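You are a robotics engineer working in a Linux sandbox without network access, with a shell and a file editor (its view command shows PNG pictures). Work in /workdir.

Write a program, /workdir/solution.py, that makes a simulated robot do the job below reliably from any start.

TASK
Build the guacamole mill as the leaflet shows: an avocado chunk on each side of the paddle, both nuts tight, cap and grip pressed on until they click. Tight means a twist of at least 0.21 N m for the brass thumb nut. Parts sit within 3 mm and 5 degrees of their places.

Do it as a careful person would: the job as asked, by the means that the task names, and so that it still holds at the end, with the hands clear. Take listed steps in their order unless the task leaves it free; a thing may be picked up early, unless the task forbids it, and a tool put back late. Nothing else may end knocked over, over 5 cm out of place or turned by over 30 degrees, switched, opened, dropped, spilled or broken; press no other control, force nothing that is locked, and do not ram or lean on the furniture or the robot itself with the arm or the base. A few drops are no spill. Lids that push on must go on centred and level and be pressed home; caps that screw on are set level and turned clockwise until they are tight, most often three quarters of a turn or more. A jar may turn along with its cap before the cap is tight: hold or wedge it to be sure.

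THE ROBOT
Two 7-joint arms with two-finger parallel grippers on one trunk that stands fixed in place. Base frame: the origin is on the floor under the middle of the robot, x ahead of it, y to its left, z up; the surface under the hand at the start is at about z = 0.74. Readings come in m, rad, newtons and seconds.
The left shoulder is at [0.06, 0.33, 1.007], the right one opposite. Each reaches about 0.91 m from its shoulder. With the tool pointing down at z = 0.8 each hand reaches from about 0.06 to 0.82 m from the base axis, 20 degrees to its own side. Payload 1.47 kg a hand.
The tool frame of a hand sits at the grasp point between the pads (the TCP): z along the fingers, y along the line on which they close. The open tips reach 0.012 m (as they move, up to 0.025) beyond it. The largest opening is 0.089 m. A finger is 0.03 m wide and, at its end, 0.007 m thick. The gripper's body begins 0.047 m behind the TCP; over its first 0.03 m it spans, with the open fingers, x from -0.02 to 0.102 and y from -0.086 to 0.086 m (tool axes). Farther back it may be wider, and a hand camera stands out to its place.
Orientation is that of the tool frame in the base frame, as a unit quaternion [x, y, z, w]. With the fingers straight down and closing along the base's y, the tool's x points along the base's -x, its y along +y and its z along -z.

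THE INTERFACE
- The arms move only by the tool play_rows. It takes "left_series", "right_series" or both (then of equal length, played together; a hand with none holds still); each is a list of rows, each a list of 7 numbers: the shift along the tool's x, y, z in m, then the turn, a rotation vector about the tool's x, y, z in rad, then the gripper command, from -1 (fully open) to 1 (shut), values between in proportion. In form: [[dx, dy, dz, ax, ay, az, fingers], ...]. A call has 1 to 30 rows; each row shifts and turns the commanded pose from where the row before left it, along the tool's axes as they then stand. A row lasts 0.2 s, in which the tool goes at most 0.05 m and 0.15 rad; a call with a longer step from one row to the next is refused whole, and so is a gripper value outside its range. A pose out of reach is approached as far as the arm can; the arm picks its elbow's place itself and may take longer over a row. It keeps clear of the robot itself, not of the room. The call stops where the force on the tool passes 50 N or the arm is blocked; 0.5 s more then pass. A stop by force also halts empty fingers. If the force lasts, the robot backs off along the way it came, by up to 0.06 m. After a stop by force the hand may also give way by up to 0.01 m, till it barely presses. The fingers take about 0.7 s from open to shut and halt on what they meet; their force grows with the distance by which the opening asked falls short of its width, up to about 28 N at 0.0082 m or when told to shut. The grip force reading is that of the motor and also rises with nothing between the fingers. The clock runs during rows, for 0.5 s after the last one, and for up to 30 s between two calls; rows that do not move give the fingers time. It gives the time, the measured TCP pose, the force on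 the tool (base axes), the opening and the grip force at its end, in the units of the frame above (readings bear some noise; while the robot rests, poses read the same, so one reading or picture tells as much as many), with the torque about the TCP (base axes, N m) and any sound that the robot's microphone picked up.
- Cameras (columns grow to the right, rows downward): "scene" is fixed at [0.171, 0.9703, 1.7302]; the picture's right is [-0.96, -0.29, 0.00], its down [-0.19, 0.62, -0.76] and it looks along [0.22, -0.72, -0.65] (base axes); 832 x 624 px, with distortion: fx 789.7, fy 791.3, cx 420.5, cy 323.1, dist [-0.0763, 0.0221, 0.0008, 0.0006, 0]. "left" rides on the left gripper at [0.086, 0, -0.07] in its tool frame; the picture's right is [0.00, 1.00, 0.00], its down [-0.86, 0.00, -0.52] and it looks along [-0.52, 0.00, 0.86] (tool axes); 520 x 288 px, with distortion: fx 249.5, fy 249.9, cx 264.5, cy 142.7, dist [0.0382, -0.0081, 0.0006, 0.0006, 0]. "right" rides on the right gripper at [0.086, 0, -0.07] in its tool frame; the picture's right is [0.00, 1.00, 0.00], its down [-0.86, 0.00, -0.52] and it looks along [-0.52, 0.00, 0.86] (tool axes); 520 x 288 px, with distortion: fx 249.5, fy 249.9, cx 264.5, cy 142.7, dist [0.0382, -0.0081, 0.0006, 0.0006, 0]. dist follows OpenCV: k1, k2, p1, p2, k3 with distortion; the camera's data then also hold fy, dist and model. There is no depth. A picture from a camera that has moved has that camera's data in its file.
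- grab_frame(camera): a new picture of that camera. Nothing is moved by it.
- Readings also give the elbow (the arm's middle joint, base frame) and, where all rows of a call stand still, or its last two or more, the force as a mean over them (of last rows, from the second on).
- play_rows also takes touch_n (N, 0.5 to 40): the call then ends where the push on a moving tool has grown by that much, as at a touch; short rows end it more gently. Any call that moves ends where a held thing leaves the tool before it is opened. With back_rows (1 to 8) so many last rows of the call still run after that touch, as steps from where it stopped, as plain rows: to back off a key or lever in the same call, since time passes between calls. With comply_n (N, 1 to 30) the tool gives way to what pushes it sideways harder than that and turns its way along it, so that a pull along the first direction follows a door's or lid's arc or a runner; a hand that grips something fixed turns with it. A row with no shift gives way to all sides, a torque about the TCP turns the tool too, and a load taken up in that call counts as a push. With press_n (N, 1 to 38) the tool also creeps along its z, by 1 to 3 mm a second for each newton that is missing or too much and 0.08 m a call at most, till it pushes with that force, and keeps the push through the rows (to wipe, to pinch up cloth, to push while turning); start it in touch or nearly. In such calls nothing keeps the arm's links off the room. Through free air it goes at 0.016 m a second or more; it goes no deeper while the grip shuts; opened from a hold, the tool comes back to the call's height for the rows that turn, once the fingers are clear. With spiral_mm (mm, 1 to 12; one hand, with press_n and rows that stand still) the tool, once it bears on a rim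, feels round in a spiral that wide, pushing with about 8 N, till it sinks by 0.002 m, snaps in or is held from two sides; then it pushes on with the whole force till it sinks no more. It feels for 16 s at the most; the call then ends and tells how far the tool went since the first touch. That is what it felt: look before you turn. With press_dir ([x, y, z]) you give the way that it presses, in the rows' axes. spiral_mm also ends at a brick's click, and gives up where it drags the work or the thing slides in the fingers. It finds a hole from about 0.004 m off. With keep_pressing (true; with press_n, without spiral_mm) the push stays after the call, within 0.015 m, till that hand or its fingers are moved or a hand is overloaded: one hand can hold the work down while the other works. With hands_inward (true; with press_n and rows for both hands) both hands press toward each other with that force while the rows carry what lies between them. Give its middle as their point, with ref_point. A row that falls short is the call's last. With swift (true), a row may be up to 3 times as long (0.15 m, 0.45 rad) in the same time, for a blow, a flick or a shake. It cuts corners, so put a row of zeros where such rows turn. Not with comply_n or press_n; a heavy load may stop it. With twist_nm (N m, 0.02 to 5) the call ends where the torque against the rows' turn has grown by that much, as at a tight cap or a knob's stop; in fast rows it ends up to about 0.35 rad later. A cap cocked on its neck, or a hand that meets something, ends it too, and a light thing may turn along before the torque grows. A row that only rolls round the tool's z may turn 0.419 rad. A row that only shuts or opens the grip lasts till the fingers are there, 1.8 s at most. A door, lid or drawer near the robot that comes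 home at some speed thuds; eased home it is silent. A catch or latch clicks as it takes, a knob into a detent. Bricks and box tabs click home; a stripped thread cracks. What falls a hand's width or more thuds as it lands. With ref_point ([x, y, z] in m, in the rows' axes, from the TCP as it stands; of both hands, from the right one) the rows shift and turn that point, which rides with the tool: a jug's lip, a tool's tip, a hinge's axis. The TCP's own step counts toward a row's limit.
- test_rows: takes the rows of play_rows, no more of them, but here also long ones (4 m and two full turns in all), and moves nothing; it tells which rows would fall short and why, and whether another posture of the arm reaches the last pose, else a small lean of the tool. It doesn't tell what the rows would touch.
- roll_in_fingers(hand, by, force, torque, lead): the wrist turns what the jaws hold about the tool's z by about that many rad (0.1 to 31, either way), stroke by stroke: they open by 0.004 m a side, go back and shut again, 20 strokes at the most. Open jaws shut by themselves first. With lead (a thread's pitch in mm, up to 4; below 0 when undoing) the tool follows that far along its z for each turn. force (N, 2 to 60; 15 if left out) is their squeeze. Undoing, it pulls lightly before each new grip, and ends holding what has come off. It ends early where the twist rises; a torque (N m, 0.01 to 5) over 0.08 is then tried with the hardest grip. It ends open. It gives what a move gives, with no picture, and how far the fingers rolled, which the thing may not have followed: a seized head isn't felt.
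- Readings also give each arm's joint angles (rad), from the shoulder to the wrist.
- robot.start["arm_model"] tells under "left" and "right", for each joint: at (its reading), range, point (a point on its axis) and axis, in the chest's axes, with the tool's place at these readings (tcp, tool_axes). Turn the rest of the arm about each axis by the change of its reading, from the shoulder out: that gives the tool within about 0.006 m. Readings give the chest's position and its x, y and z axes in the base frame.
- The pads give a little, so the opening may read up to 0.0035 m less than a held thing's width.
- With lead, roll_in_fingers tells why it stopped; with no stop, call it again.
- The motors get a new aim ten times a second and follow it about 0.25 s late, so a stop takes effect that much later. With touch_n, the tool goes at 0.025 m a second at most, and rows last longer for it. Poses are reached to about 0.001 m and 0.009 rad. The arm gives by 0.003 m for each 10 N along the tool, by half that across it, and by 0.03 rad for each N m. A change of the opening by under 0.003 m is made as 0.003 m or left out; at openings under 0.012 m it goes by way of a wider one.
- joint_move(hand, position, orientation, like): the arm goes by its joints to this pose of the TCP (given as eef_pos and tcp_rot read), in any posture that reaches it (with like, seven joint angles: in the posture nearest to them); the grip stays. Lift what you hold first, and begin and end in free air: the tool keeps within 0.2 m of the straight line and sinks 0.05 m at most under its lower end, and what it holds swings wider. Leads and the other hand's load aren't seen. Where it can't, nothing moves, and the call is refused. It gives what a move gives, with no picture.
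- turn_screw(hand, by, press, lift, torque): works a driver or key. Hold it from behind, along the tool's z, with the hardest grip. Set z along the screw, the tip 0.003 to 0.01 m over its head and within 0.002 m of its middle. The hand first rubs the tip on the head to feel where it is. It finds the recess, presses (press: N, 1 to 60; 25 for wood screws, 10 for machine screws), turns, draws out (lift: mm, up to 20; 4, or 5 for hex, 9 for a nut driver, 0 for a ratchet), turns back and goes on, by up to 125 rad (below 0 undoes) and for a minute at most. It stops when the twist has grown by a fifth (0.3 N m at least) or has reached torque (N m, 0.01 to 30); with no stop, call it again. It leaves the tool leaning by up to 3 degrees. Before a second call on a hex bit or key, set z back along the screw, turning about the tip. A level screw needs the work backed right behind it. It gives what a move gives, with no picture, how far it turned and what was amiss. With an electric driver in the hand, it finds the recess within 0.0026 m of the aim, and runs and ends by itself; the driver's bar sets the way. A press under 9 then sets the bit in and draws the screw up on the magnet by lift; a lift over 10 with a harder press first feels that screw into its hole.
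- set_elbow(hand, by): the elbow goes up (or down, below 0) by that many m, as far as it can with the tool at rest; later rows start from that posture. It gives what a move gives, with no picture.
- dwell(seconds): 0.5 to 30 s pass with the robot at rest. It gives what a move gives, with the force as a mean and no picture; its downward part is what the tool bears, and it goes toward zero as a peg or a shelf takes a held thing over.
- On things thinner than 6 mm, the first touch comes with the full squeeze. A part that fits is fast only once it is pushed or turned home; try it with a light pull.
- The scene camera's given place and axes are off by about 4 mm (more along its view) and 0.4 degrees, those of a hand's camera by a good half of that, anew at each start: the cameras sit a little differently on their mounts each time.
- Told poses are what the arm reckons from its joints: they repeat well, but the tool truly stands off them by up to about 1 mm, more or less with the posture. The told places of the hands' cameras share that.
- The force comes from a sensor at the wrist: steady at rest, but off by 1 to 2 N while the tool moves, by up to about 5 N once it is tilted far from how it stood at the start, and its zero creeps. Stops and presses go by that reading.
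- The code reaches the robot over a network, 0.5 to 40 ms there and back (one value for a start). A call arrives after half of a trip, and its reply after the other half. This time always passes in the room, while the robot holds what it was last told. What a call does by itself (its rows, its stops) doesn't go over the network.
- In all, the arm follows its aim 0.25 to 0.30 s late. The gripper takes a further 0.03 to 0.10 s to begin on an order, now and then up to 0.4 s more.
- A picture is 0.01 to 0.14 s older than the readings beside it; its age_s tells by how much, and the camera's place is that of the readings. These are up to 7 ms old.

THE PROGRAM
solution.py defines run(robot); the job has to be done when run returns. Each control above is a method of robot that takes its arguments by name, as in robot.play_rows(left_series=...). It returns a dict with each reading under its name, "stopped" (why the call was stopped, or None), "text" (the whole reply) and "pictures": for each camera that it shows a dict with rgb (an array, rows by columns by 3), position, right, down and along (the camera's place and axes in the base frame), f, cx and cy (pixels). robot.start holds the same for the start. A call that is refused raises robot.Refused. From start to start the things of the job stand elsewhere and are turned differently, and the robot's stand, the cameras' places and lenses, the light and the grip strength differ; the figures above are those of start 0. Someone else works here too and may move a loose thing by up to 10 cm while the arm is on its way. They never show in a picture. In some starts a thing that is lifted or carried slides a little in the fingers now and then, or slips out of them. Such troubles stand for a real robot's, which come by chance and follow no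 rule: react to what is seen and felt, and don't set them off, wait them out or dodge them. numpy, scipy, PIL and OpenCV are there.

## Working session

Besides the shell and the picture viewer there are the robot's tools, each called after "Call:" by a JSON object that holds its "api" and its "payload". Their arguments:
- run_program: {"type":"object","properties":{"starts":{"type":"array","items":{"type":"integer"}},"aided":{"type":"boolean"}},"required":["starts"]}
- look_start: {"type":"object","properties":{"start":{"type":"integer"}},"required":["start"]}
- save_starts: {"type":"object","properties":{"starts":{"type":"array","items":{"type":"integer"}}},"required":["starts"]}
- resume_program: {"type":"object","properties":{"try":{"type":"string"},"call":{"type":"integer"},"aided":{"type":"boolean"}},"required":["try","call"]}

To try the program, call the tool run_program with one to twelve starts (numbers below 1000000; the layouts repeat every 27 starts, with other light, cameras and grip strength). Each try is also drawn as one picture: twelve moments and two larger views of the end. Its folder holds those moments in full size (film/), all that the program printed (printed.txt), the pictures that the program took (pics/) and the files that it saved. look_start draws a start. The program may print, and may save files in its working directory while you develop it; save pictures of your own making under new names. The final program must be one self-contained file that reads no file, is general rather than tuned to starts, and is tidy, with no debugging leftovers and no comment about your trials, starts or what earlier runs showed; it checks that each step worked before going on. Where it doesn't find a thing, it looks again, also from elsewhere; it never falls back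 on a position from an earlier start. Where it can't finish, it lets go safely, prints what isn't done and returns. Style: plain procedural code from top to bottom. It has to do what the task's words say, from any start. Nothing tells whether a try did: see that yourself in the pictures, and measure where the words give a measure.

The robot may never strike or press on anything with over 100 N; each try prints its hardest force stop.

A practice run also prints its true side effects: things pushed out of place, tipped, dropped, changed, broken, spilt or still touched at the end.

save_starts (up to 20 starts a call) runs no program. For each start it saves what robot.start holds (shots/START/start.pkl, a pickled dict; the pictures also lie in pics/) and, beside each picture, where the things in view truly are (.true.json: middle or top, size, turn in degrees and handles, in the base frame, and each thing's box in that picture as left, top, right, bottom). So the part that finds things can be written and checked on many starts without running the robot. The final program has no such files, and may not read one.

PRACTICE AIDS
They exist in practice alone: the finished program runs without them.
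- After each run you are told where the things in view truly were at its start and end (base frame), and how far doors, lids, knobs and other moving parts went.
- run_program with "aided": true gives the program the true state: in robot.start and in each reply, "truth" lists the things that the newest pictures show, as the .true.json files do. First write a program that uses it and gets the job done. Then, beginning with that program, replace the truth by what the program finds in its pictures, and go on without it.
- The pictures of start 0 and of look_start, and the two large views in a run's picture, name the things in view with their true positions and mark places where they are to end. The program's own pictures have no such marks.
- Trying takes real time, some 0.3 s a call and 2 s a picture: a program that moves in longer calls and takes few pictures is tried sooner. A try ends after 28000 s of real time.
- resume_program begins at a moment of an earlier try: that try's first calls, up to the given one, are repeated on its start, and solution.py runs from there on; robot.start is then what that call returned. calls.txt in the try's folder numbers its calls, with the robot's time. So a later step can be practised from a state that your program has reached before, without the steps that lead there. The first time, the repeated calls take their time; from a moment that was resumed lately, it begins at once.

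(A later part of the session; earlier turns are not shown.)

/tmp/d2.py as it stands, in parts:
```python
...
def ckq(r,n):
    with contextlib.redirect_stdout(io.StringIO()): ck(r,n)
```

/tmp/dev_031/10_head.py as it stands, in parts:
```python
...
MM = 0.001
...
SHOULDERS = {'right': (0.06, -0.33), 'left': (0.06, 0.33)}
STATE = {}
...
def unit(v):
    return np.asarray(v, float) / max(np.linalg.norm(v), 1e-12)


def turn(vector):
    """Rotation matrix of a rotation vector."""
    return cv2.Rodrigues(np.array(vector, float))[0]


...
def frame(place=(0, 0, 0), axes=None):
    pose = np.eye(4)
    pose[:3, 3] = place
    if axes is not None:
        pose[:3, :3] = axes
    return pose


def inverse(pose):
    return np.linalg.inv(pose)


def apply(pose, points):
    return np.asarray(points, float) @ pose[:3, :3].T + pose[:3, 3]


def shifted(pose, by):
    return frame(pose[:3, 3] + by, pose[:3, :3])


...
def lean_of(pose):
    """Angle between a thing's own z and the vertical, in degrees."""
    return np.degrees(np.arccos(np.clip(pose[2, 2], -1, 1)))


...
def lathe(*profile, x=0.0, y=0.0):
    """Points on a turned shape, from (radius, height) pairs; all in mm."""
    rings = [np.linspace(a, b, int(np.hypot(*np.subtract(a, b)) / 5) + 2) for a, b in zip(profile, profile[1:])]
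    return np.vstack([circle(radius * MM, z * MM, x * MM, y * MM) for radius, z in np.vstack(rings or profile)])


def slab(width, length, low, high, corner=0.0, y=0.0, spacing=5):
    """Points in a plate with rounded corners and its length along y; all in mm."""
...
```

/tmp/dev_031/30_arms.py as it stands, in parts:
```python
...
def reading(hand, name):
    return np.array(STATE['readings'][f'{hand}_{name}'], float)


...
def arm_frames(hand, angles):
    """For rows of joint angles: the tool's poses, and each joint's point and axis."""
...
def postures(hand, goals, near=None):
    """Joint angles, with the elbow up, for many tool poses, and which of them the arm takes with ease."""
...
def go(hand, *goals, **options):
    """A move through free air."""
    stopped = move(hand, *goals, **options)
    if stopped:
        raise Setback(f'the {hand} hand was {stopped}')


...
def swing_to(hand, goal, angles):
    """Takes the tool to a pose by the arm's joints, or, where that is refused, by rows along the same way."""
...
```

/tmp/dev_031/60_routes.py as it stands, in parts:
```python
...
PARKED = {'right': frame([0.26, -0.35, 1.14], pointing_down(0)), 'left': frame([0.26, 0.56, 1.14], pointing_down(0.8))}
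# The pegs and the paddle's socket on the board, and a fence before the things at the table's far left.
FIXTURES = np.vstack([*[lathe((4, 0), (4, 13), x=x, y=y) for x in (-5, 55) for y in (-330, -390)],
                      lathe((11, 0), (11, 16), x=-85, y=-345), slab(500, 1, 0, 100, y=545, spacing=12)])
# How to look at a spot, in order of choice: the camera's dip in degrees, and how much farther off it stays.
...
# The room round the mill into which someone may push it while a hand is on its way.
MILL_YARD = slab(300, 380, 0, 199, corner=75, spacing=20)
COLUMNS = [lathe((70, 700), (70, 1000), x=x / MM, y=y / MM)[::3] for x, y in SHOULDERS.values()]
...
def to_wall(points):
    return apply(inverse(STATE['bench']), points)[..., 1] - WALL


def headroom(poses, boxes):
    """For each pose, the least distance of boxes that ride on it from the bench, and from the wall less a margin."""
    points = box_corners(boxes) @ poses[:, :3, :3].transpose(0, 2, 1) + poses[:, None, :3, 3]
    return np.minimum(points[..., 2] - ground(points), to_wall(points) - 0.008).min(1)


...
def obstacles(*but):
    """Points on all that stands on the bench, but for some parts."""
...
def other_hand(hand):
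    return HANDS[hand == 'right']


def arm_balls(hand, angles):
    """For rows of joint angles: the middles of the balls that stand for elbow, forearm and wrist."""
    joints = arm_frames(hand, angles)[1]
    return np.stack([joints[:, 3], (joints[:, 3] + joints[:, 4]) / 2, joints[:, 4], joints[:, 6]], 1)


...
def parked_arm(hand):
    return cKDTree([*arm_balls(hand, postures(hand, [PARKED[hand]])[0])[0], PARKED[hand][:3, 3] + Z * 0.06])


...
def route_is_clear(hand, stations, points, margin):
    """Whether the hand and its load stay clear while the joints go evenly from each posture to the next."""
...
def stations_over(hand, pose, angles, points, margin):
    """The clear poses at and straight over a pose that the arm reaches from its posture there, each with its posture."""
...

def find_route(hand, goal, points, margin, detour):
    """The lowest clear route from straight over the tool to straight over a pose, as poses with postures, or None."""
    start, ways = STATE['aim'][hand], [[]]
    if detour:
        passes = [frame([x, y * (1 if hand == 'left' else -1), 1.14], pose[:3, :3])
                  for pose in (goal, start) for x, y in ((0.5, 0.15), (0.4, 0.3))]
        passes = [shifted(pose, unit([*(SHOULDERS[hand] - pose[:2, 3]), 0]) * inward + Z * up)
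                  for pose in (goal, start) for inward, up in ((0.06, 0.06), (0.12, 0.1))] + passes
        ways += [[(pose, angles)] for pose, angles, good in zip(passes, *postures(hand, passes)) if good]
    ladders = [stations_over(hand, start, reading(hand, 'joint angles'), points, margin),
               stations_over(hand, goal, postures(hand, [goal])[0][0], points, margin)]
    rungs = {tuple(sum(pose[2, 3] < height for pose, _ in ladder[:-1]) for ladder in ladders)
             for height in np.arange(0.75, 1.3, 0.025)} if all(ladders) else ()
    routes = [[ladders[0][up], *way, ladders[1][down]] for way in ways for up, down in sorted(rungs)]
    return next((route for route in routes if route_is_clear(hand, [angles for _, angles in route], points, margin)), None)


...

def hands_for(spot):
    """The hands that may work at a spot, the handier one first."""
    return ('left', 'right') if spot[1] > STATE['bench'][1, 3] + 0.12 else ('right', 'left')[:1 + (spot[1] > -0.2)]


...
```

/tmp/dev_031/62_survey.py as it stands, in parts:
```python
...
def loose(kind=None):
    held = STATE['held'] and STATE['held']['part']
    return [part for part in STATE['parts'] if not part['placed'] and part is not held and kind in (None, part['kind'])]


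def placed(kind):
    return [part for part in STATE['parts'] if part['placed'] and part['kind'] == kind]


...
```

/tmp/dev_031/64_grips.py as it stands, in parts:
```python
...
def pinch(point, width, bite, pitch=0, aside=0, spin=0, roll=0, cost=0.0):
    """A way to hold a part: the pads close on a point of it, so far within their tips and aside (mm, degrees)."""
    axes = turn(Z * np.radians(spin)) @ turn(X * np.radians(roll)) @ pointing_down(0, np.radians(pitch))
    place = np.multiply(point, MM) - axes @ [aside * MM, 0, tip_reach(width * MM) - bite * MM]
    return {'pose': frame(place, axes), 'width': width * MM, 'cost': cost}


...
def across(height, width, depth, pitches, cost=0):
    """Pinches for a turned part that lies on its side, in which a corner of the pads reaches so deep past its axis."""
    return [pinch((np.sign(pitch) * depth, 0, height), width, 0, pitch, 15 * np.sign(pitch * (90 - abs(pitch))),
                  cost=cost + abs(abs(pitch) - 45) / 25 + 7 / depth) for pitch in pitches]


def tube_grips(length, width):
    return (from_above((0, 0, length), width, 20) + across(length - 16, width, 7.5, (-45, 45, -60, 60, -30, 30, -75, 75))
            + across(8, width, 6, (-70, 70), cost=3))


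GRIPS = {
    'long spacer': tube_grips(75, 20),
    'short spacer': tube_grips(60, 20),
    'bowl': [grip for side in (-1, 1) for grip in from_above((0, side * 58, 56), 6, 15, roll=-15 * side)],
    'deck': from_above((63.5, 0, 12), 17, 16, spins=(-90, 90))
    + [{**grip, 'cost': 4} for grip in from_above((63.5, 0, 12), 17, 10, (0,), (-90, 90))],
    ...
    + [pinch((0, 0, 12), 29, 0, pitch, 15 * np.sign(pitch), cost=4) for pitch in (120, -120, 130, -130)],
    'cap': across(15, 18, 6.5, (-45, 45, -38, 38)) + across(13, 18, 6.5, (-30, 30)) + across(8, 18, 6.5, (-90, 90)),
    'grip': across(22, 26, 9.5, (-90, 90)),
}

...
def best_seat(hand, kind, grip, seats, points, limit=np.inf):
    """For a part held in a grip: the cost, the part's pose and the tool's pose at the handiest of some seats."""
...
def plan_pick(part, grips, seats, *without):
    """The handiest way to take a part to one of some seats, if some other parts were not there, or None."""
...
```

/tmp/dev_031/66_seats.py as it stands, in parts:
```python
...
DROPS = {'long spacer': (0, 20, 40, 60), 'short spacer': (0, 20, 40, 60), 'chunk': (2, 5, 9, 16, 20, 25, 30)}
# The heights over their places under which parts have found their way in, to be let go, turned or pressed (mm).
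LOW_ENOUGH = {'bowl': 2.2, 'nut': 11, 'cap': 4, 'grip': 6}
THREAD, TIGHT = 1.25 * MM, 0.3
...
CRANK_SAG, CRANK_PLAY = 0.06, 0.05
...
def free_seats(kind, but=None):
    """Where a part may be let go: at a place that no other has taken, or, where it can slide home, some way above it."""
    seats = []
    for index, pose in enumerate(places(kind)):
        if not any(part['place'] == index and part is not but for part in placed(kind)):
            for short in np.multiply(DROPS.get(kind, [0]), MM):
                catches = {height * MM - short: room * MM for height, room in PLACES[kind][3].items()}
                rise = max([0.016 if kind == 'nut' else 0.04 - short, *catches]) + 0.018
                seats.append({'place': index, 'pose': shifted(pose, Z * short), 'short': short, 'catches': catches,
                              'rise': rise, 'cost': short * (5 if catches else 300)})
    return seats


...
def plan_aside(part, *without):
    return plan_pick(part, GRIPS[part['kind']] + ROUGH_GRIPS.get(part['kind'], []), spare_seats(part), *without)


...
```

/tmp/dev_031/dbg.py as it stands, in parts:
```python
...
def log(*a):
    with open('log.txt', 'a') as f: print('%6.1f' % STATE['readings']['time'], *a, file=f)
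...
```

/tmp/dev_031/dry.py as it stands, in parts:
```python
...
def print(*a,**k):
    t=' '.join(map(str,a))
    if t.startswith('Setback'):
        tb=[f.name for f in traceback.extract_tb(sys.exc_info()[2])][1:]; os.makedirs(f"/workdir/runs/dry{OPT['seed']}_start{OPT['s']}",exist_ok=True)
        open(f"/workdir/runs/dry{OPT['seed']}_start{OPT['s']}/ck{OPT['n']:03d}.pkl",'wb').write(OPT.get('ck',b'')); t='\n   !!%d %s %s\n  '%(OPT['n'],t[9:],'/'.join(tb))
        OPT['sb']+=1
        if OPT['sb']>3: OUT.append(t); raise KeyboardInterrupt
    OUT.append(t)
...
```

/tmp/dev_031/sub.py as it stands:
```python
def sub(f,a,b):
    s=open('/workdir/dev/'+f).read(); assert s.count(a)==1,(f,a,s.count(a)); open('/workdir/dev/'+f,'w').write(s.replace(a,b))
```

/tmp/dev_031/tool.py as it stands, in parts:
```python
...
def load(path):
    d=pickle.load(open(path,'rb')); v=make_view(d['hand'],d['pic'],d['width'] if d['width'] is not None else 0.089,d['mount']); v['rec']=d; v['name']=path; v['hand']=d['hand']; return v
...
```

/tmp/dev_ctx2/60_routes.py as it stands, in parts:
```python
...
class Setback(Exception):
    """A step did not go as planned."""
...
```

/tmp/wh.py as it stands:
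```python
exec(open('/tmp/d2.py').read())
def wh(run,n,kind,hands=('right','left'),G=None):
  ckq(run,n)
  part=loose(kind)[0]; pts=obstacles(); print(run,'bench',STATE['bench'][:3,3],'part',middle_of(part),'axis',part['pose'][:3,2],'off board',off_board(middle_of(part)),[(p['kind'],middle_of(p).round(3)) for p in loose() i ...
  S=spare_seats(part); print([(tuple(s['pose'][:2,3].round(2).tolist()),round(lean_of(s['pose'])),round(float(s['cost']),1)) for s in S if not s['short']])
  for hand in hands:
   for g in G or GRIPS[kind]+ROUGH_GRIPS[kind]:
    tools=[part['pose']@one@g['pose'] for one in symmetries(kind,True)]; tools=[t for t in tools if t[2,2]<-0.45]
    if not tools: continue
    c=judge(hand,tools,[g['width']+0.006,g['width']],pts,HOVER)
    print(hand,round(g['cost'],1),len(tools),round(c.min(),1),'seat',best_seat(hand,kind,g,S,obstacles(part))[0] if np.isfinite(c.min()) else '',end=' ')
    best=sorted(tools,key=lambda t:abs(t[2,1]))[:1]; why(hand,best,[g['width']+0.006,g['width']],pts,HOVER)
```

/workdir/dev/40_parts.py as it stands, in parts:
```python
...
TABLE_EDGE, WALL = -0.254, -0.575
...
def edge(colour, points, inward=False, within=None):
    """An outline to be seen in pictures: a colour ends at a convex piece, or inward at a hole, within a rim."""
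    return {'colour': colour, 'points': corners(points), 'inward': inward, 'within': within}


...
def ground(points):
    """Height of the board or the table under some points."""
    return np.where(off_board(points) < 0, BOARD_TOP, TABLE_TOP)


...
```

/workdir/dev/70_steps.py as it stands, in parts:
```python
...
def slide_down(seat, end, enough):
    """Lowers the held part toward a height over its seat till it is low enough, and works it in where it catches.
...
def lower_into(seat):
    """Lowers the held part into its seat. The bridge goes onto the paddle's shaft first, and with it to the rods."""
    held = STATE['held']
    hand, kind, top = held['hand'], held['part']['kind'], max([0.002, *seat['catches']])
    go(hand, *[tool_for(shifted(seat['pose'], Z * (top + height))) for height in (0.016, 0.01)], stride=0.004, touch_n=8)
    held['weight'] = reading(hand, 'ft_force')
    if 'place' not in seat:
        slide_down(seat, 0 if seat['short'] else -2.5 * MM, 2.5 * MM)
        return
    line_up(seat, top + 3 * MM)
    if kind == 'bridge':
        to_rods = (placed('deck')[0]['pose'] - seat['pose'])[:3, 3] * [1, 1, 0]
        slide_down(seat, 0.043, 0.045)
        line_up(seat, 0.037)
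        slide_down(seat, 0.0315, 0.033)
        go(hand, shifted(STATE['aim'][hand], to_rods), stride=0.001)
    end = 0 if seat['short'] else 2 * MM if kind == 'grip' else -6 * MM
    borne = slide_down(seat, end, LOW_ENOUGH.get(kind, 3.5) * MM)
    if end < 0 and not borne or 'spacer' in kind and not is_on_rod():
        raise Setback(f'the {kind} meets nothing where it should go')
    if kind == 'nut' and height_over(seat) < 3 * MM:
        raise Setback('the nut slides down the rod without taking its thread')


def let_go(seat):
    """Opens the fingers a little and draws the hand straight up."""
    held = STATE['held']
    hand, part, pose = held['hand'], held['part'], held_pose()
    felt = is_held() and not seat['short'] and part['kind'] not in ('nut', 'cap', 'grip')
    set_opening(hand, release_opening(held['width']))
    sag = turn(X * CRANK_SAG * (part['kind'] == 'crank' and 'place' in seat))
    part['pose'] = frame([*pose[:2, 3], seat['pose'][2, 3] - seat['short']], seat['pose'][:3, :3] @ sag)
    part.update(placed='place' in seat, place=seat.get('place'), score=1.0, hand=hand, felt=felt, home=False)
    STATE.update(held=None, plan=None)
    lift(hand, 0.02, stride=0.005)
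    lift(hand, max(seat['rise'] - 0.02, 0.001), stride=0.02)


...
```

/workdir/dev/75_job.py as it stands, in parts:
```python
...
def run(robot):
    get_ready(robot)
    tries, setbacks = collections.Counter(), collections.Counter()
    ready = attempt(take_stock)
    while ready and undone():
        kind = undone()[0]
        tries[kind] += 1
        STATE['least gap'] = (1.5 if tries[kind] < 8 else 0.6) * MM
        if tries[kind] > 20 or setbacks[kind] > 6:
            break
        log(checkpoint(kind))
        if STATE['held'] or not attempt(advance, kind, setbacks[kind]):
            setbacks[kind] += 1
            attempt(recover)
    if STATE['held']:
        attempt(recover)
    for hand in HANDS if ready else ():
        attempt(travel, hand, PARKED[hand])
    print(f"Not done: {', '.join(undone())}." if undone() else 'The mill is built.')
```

```bash
cd /workdir; cat > /tmp/ed2.py <<'E'
exec(open('/workdir/dev/sub.py').read())
s=open('/workdir/dev/60_routes.py').read()
a=s.index('def find_route'); b=s.index('def hands_for')
s=s[:a]+'''def passes_between(hand, start, goal):
    """Poses with postures by way of which a route may go: over either end and drawn in or leaning out, and high up."""
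    poses = []
    for pose in (goal, start):
        inward = unit([*(SHOULDERS[hand] - pose[:2, 3]), 0])
        poses += [frame(pose[:3, 3] + inward * back + Z * up, turn(np.cross(Z, inward) * lean) @ pose[:3, :3])
                  for back, up, lean in ((0.06, 0.06, 0), (0.12, 0.1, 0), (0, 0.07, 0.3), (0, 0.11, 0.5))]
        poses += [frame([x, y * np.sign(SHOULDERS[hand][1]), 1.14], pose[:3, :3]) for x, y in ((0.5, 0.15), (0.4, 0.3))]
    return [(pose, angles) for pose, angles, good in zip(poses, *postures(hand, poses)) if good]


def find_route(hand, goal, points, margin, detour):
    """A clear route from straight over the tool to straight over a pose, as poses with postures, or None."""
    def is_clear(one, other):
        return route_is_clear(hand, [one[1], other[1]], points, margin)

    ends = stations_over(hand, goal, postures(hand, [goal])[0][0], points, margin)
    starts = ends and stations_over(hand, STATE['aim'][hand], reading(hand, 'joint angles'), points, margin)
    rungs = {tuple(sum(pose[2, 3] < height for pose, _ in ladder[:-1]) for ladder in (starts, ends))
             for height in np.arange(0.75, 1.3, 0.025)} if starts else ()
    for up, down in sorted(rungs):
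        if is_clear(starts[up], ends[down]):
            return [starts[up], ends[down]]
    passes, tails = passes_between(hand, STATE['aim'][hand], goal) if starts and detour else [], [[end] for end in ends[::-3]]
    while passes and tails:
        links = [next((tail for tail in tails if is_clear(way, tail[0])), None) for way in passes]
        tails = [[way, *tail] for way, tail in zip(passes, links) if tail]
        passes = [way for way, tail in zip(passes, links) if not tail]
        route = next(([start, *tail] for tail in tails for start in starts[::-3] if is_clear(start, tail[0])), None)
        if route:
            return route
    return None


def swing_in_legs(hand, goal, angles):
    """Swings the arm to a posture in short legs, over which it strays less from the even way."""
    now = reading(hand, 'joint angles')
    length = np.linalg.norm(np.diff(arm_frames(hand, np.linspace(now, angles, 9))[0][:, :3, 3], axis=0), axis=1).sum()
    steps = np.linspace(now, angles, int(length / 0.14) + 2)[1:]
    for pose, step in zip([*arm_frames(hand, steps)[0][:-1], goal], steps):
        swing_to(hand, pose, step)


def travel(hand, goal):
    """Takes the tool to a pose: straight up, across by the joints, straight down; near the mill, from high up and slowly."""
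    other = other_hand(hand)
    if np.linalg.norm(STATE['aim'][other][:3, 3] - PARKED[other][:3, 3]) > 0.01 and goal is not PARKED[hand]:
        travel(other, PARKED[other])
    points, yard = obstacles(*[STATE['held']['part']] if STATE['held'] else []), apply(placed('base')[0]['pose'], MILL_YARD)
    roomy = find_route(hand, goal, np.vstack([points, yard]), 0.04, False)
    route = roomy or find_route(hand, goal, np.vstack([points, yard]), 0.014, False)
    for margin, detour in ((0.02, False), (0.01, False), (0.015, True), (0.005, True), (0.0005, True)):
        route = route or find_route(hand, goal, points, margin, detour)
    if not route:
        raise Setback(f'no clear route for the {hand} hand')
    near_mill = not route_is_clear(hand, postures(hand, [goal] * 2)[0], yard, 0.014)
    log('route', bool(roomy), len(route))
    if route[0][0][2, 3] > STATE['aim'][hand][2, 3]:
        go(hand, route[0][0], stride=0.03)
    for pose, angles in route[1:]:
        (swing_to if roomy else swing_in_legs)(hand, pose, angles)
    if route[-1][0][2, 3] > goal[2, 3]:
        go(hand, goal, **{'stride': 0.005, 'touch_n': 8} if near_mill else {'stride': 0.03})


'''+s[b:]
open('/workdir/dev/60_routes.py','w').write(s)
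sub('60_routes.py',"MILL_YARD = slab(300, 380, 0, 199, corner=75, spacing=20)","MILL_YARD = slab(300, 380, 0, 220, corner=75, spacing=20)")
sub('60_routes.py',"""    return cKDTree([*arm_balls(hand, postures(hand, [PARKED[hand]])[0])[0], PARKED[hand][:3, 3] + Z * 0.06])""",
'''    """Points in a parked arm, and in the room under its hand, from where the other arm could not rise."""
    return cKDTree([*arm_balls(hand, postures(hand, [PARKED[hand]])[0])[0], *PARKED[hand][:3, 3] + np.outer([0.06, -0.06, -0.18], Z)])''')
sub('60_routes.py',"""    return np.minimum(points[..., 2] - ground(points), to_wall(points) - 0.008).min(1)""",
"""    off_table = apply(inverse(STATE['bench']), points)[..., 0] < TABLE_EDGE - 3 * MM
    return np.minimum(points[..., 2] - ground(points) + 0.015 * off_table, to_wall(points) - 0.008).min(1)""")
sub('60_routes.py',"""# The pegs and the paddle's socket on the board, and a fence before the things at the table's far left.
FIXTURES = np.vstack([*[lathe((4, 0), (4, 13), x=x, y=y) for x in (-5, 55) for y in (-330, -390)],
                      lathe((11, 0), (11, 16), x=-85, y=-345), slab(500, 1, 0, 100, y=545, spacing=12)])""",
"""# The pegs and the paddle's socket on the board, a fence before the things at the table's far left, and its near edge.
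FIXTURES = np.vstack([*[lathe((4, 0), (4, 13), x=x, y=y) for x in (-5, 55) for y in (-330, -390)],
                      lathe((11, 0), (11, 16), x=-85, y=-345), slab(500, 1, 0, 100, y=545, spacing=12),
                      slab(1, 1100, -13, -12)[::2] + X * TABLE_EDGE])""")
sub('64_grips.py',"""    'cap': across(15, 18, 6.5, (-45, 45, -38, 38)) + across(13, 18, 6.5, (-30, 30)) + across(8, 18, 6.5, (-90, 90)),
    'grip': across(22, 26, 9.5, (-90, 90)),""",
"""    'cap': across(15, 18, 6.5, (-45, 45, -38, 38)) + across(13, 18, 6.5, (-30, 30)) + across(8, 18, 6.5, (-90, 90))
    + by_the_tips(7, 18) + [pinch((0, 0, 9), 18, 2.5, 0, aside, roll=90, cost=5) for aside in (-10, 0, 10)],
    'grip': across(22, 26, 9.5, (-90, 90)) + by_the_tips(23, 26),""")
sub('64_grips.py',"""def tube_grips(""",'''def by_the_tips(height, width):
    """Shallow pinches for a turned part that lies on its side where the fingers have little room."""
    return [pinch((0, 0, height), width, bite, pitch, aside, cost=2 + 5 / bite + abs(aside) / 10)
            for bite in (2.5, 5) for pitch in (-90, 90, 70, 110) for aside in (-10, 0, 10)]


def tube_grips(''')
sub('66_seats.py',"""                seats.append({'place': index, 'pose': shifted(pose, Z * short), 'short': short, 'catches': catches,
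                              'rise': rise, 'cost': short * (5 if catches else 300)})""",
"""                seats += [{'place': index, 'pose': shifted(pose, Z * short) @ frame(axes=turn(Y * tilt)), 'short': short,
                           'tilt': tilt, 'catches': catches, 'rise': rise, 'cost': short * (5 if catches else 300) + 35 * abs(tilt)}
                          for tilt in TILTS.get(kind, [0])]""")
sub('66_seats.py',"""# The heights over""","""# A chunk that has swung in the fingers may be let go a little tilted (rad).
TILTS = {'chunk': (0, -0.09, 0.09)}
# The heights over""")
sub('66_seats.py',"LOW_ENOUGH = {'bowl': 2.2, 'nut': 11,","LOW_ENOUGH = {'bowl': 2.2, 'chunk': 8, 'nut': 11,")
sub('70_steps.py',"""    sag = turn(X * CRANK_SAG * (part['kind'] == 'crank' and 'place' in seat))
    part['pose'] = frame([*pose[:2, 3], seat['pose'][2, 3] - seat['short']], seat['pose'][:3, :3] @ sag)""",
"""    settling = turn([CRANK_SAG * (part['kind'] == 'crank' and 'place' in seat), -seat.get('tilt', 0), 0])
    part['pose'] = frame([*pose[:2, 3], seat['pose'][2, 3] - seat['short']], seat['pose'][:3, :3] @ settling)""")
sub('70_steps.py',"slide_down(seat, 0 if seat['short'] else -2.5 * MM, 2.5 * MM)","slide_down(seat, 0 if seat['short'] else -2.5 * MM, 5 * MM)")
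sub('75_job.py',"(1.5 if tries[kind] < 8 else 0.6) * MM","(1.5 if tries[kind] < 8 and setbacks[kind] < 3 else 0.6) * MM")
E
python3 /tmp/ed2.py; cat > /tmp/e1.py <<'E'
exec(open('/tmp/wh.py').read())
import time
for run,n,k in (('dry0_start22',32,'cap'),('dry1_start5',34,'cap'),('031_start278',622,'grip')):
    ckq(run,n); t=time.time(); part=loose(k)[0]; p=plan_aside(part)
    if p:
        T=p['stand']@p['grip']['pose']; c,seat,tool=best_seat(p['hand'],k,p['grip'],p['seats'],obstacles(part))
        print(run,p['hand'],p['cost'],p['grip']['cost'],p['opening'],T[:3,2],T[:3,1],lean_of(seat['pose']),time.time()-t)
    else: print(run,None,time.time()-t)
for run,c,n in (('031_start280',400,390),('031_start287',327,317)):
    ckq(run,c); v=at(run,n); hand='right'; held=STATE['held']
    start=shifted(v['tool'],Z*0.06); STATE['aim'][hand]=start; q=postures(hand,[start])[0][0]; STATE['readings']['right_joint angles']=q; STATE['readings']['right_width']=0.0409
    grip={'pose':inverse(held['pose']),'width':held['width']}; pts=obstacles(held['part'])
    t=time.time(); c,seat,tool=best_seat(hand,'chunk',grip,free_seats('chunk'),pts); goal=shifted(tool,Z*seat['rise']); print(c,seat['short'],seat['tilt'],time.time()-t)
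    for m in (0.015,0.005,0.0005): 
        t=time.time(); r=find_route(hand,goal,pts,m,True); print(m,r and [p[:3,3] for p,_ in r],time.time()-t)
ckq('031_start287',679); part=loose('grip')[0]; part['pose']=pickle.load(open('/workdir/runs/031_start287/v694.pkl','rb'))['parts'][-1]['pose']
p=plan_pick(part,GRIPS['grip'],free_seats('grip')); print(p and (p['hand'],p['cost']))
E
python3 /tmp/e1.py
```

```text
dry0_start22 None 2.3977274894714355
dry1_start5 right 18.645297003790645 3.0 0.024 [ 0.0007 -0.0012 -1.    ] [0.9119 0.4104 0.0002] 90.0 12.437483787536621
031_start278 right 10.305647362547578 4.0 0.048 [ 0.2586  0.0077 -0.966 ] [0.9657 0.0233 0.2587] 90.0 7.167888164520264
5.281721534966394 0.009000000000000001 0 0.24346375465393066
0.015 None 0.031902313232421875
0.005 [array([ 0.4523, -0.3047,  1.0999]), array([ 0.6399, -0.0996,  1.0168]), array([ 0.6399, -0.0996,  0.9718])] 1.5257627964019775
0.0005 [array([ 0.4523, -0.3047,  1.0999]), array([ 0.6399, -0.0996,  1.0168]), array([ 0.6399, -0.0996,  0.9718])] 2.9847488403320312
7.732520083616228 0.016 0 0.33067798614501953
0.015 None 0.03043842315673828
0.005 [array([ 0.4501, -0.2492,  1.0985]), array([ 0.642 , -0.0487,  1.0147]), array([ 0.642 , -0.0487,  0.9697])] 1.7499847412109375
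0.0005 [array([ 0.4501, -0.2492,  1.0985]), array([ 0.642 , -0.0487,  1.0147]), array([ 0.642 , -0.0487,  0.9697])] 3.017359733581543
None
```

```bash
cd /workdir; ls dev; wc -l dev/[0-9]*.py; cat dev/build.sh; cat dev/dbg.py
```

```text
10_head.py
20_camera.py
30_arms.py
40_parts.py
50_seeing.py
60_routes.py
62_survey.py
64_grips.py
66_seats.py
70_steps.py
75_job.py
addbat.py
bench.py
build.sh
dbg.py
dry.py
e1.py
e2.py
e3.py
e4.py
e5.py
fingers.py
geo.py
kin.py
layouts.pkl
lg.sh
lib0.py
lib1.py
mont.py
moved.py
plantest.py
sub.py
t1.py
t2.py
t3.py
tool.py
x_drop.py
x_survey.py
z.py
   100 dev/10_head.py
   123 dev/20_camera.py
   156 dev/30_arms.py
   123 dev/40_parts.py
   343 dev/50_seeing.py
   224 dev/60_routes.py
   133 dev/62_survey.py
   117 dev/64_grips.py
   146 dev/66_seats.py
   607 dev/70_steps.py
   161 dev/75_job.py
  2233 total
#!/bin/bash
# usage: [CK=runs/x/ckNNN.pkl] build.sh [extra files...]   (no extras = final build)
cd /workdir; cat dev/[1-7][0-9]_*.py "$@" > solution.py
if [ $# -gt 0 ]; then python3 - <<P >> solution.py
import base64,zlib
ck="$CK"
print('\nRESUME =', (base64.b64encode(zlib.compress(open(ck,'rb').read())).decode(), int(ck[-7:-4])) if ck else None)
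P
else python3 - <<'P'
import re
s=''.join(l for l in open('solution.py') if not re.match(r'\s*(log|peek)\(',l))
open('solution.py','w').write(re.sub(r'\n{4,}','\n\n\n',s))
P
fi
python3 -m py_compile solution.py && wc -l solution.py; python3 -m pyflakes solution.py 2>/dev/null


import pickle as _pk, time as _tm, base64 as _b64, zlib as _zl, traceback as _tb
np.set_printoptions(precision=4, suppress=True, linewidth=200, legacy='1.25') if np.__version__ >= '2' else np.set_printoptions(precision=4, suppress=True, linewidth=200)
_command = command
_LOG = {'n': 0}
class _Enough(Exception): pass
_run = run
def run(robot):
    try: _run(robot)
    except _Enough: print('dev time limit', undone())
def log(*a):
    with open('log.txt', 'a') as f: print('%6.1f' % STATE['readings']['time'], *a, file=f)
def checkpoint(name):
    if 'tag' not in _LOG:
        for p in STATE['parts']: log(p['kind'], '%.2f' % p['score'], middle_of(p), '%.0f' % lean_of(p['pose']))
    _LOG['tag'] = name
    if STATE['readings']['time'] - _LOG.setdefault('t0', STATE['readings']['time']) > 2000: raise _Enough()
    d = {k: v for k, v in STATE.items() if k not in ('robot', 'readings')}
    d['readings'] = {k: v for k, v in STATE['readings'].items() if k not in ('pictures', 'truth', 'text')}
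    d['start'] = {k: STATE['robot'].start[k] for k in ('arm_model', 'chest position')}
    _pk.dump(d, open('ck%03d.pkl' % _LOG['n'], 'wb')); return '===== %s checkpoint %d real %d' % (name, _LOG['n'], _tm.time() % 100000)
def peek(hand):
    look(hand)
_get_ready, _take_stock = get_ready, take_stock
def get_ready(robot):
    _LOG['resumed'] = RESUME and robot.start['time'] > 1
    restore(robot, *RESUME) if _LOG['resumed'] else _get_ready(robot)
def take_stock():
    if not _LOG['resumed']: _take_stock()
def restore(robot, blob, n):
    d = _pk.loads(_zl.decompress(_b64.b64decode(blob)))
    robot.start.update(d.pop('start')); STATE.update({'heard': '', 'wood': {}, 'least gap': 0.0015, 'plan': None, 'failed': collections.Counter(), **d}, robot=robot); _LOG['n'] = n
def command(name, **k):
    h = k.get('hand') or k.get('camera') or ('left' if 'left_series' in k else 'right')
    _LOG['n'] += 1
    try:
        r = _command(name, **k)
    except Setback as e:
        log('#%d' % _LOG['n'], name, 'REFUSED', e); raise
    if name == 'grab_frame':
        _pk.dump({'pic': r['pictures'][h], 'hand': h, 'width': STATE['readings'].get(h + '_width'), 'mount': STATE['mount'].get(h), 'truth': r.get('truth'), 'tag': _LOG.get('tag'), 'parts': STATE.get('parts'), 'held': STATE.get('held'), 'bench': STATE.get('bench'), 'battens': STATE.get('battens'), 'wood': dict(STATE['wood'])}, open('v%03d.pkl' % _LOG['n'], 'wb'))
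        log('#%d' % _LOG['n'], 'look', h)
    elif name != 'dwell':
        o = {a: b for a, b in k.items() if not a.endswith('series') and a not in ('press_dir', 'hand', 'position', 'orientation', 'like')}
        extra = {a: b for a, b in r.items() if not a.startswith(('left_', 'right_', 'chest', 'left j', 'right j')) and a not in ('time', 'text', 'stopped', 'pictures', 'truth')}
        log('#%d' % _LOG['n'], name[:4], h[0], o or '', np.array(r[h + '_eef_pos']), 'F', r[h + '_ft_force'], 'T', r[h + '_ft_torque'], 'w', r[h + '_width'], r[h + '_gripper_force'], (r['stopped'] or '').replace('the force on the tool changed by as much as was asked', 'TOUCH').split('; the commanded')[0][:200], extra or '')
    return r
```

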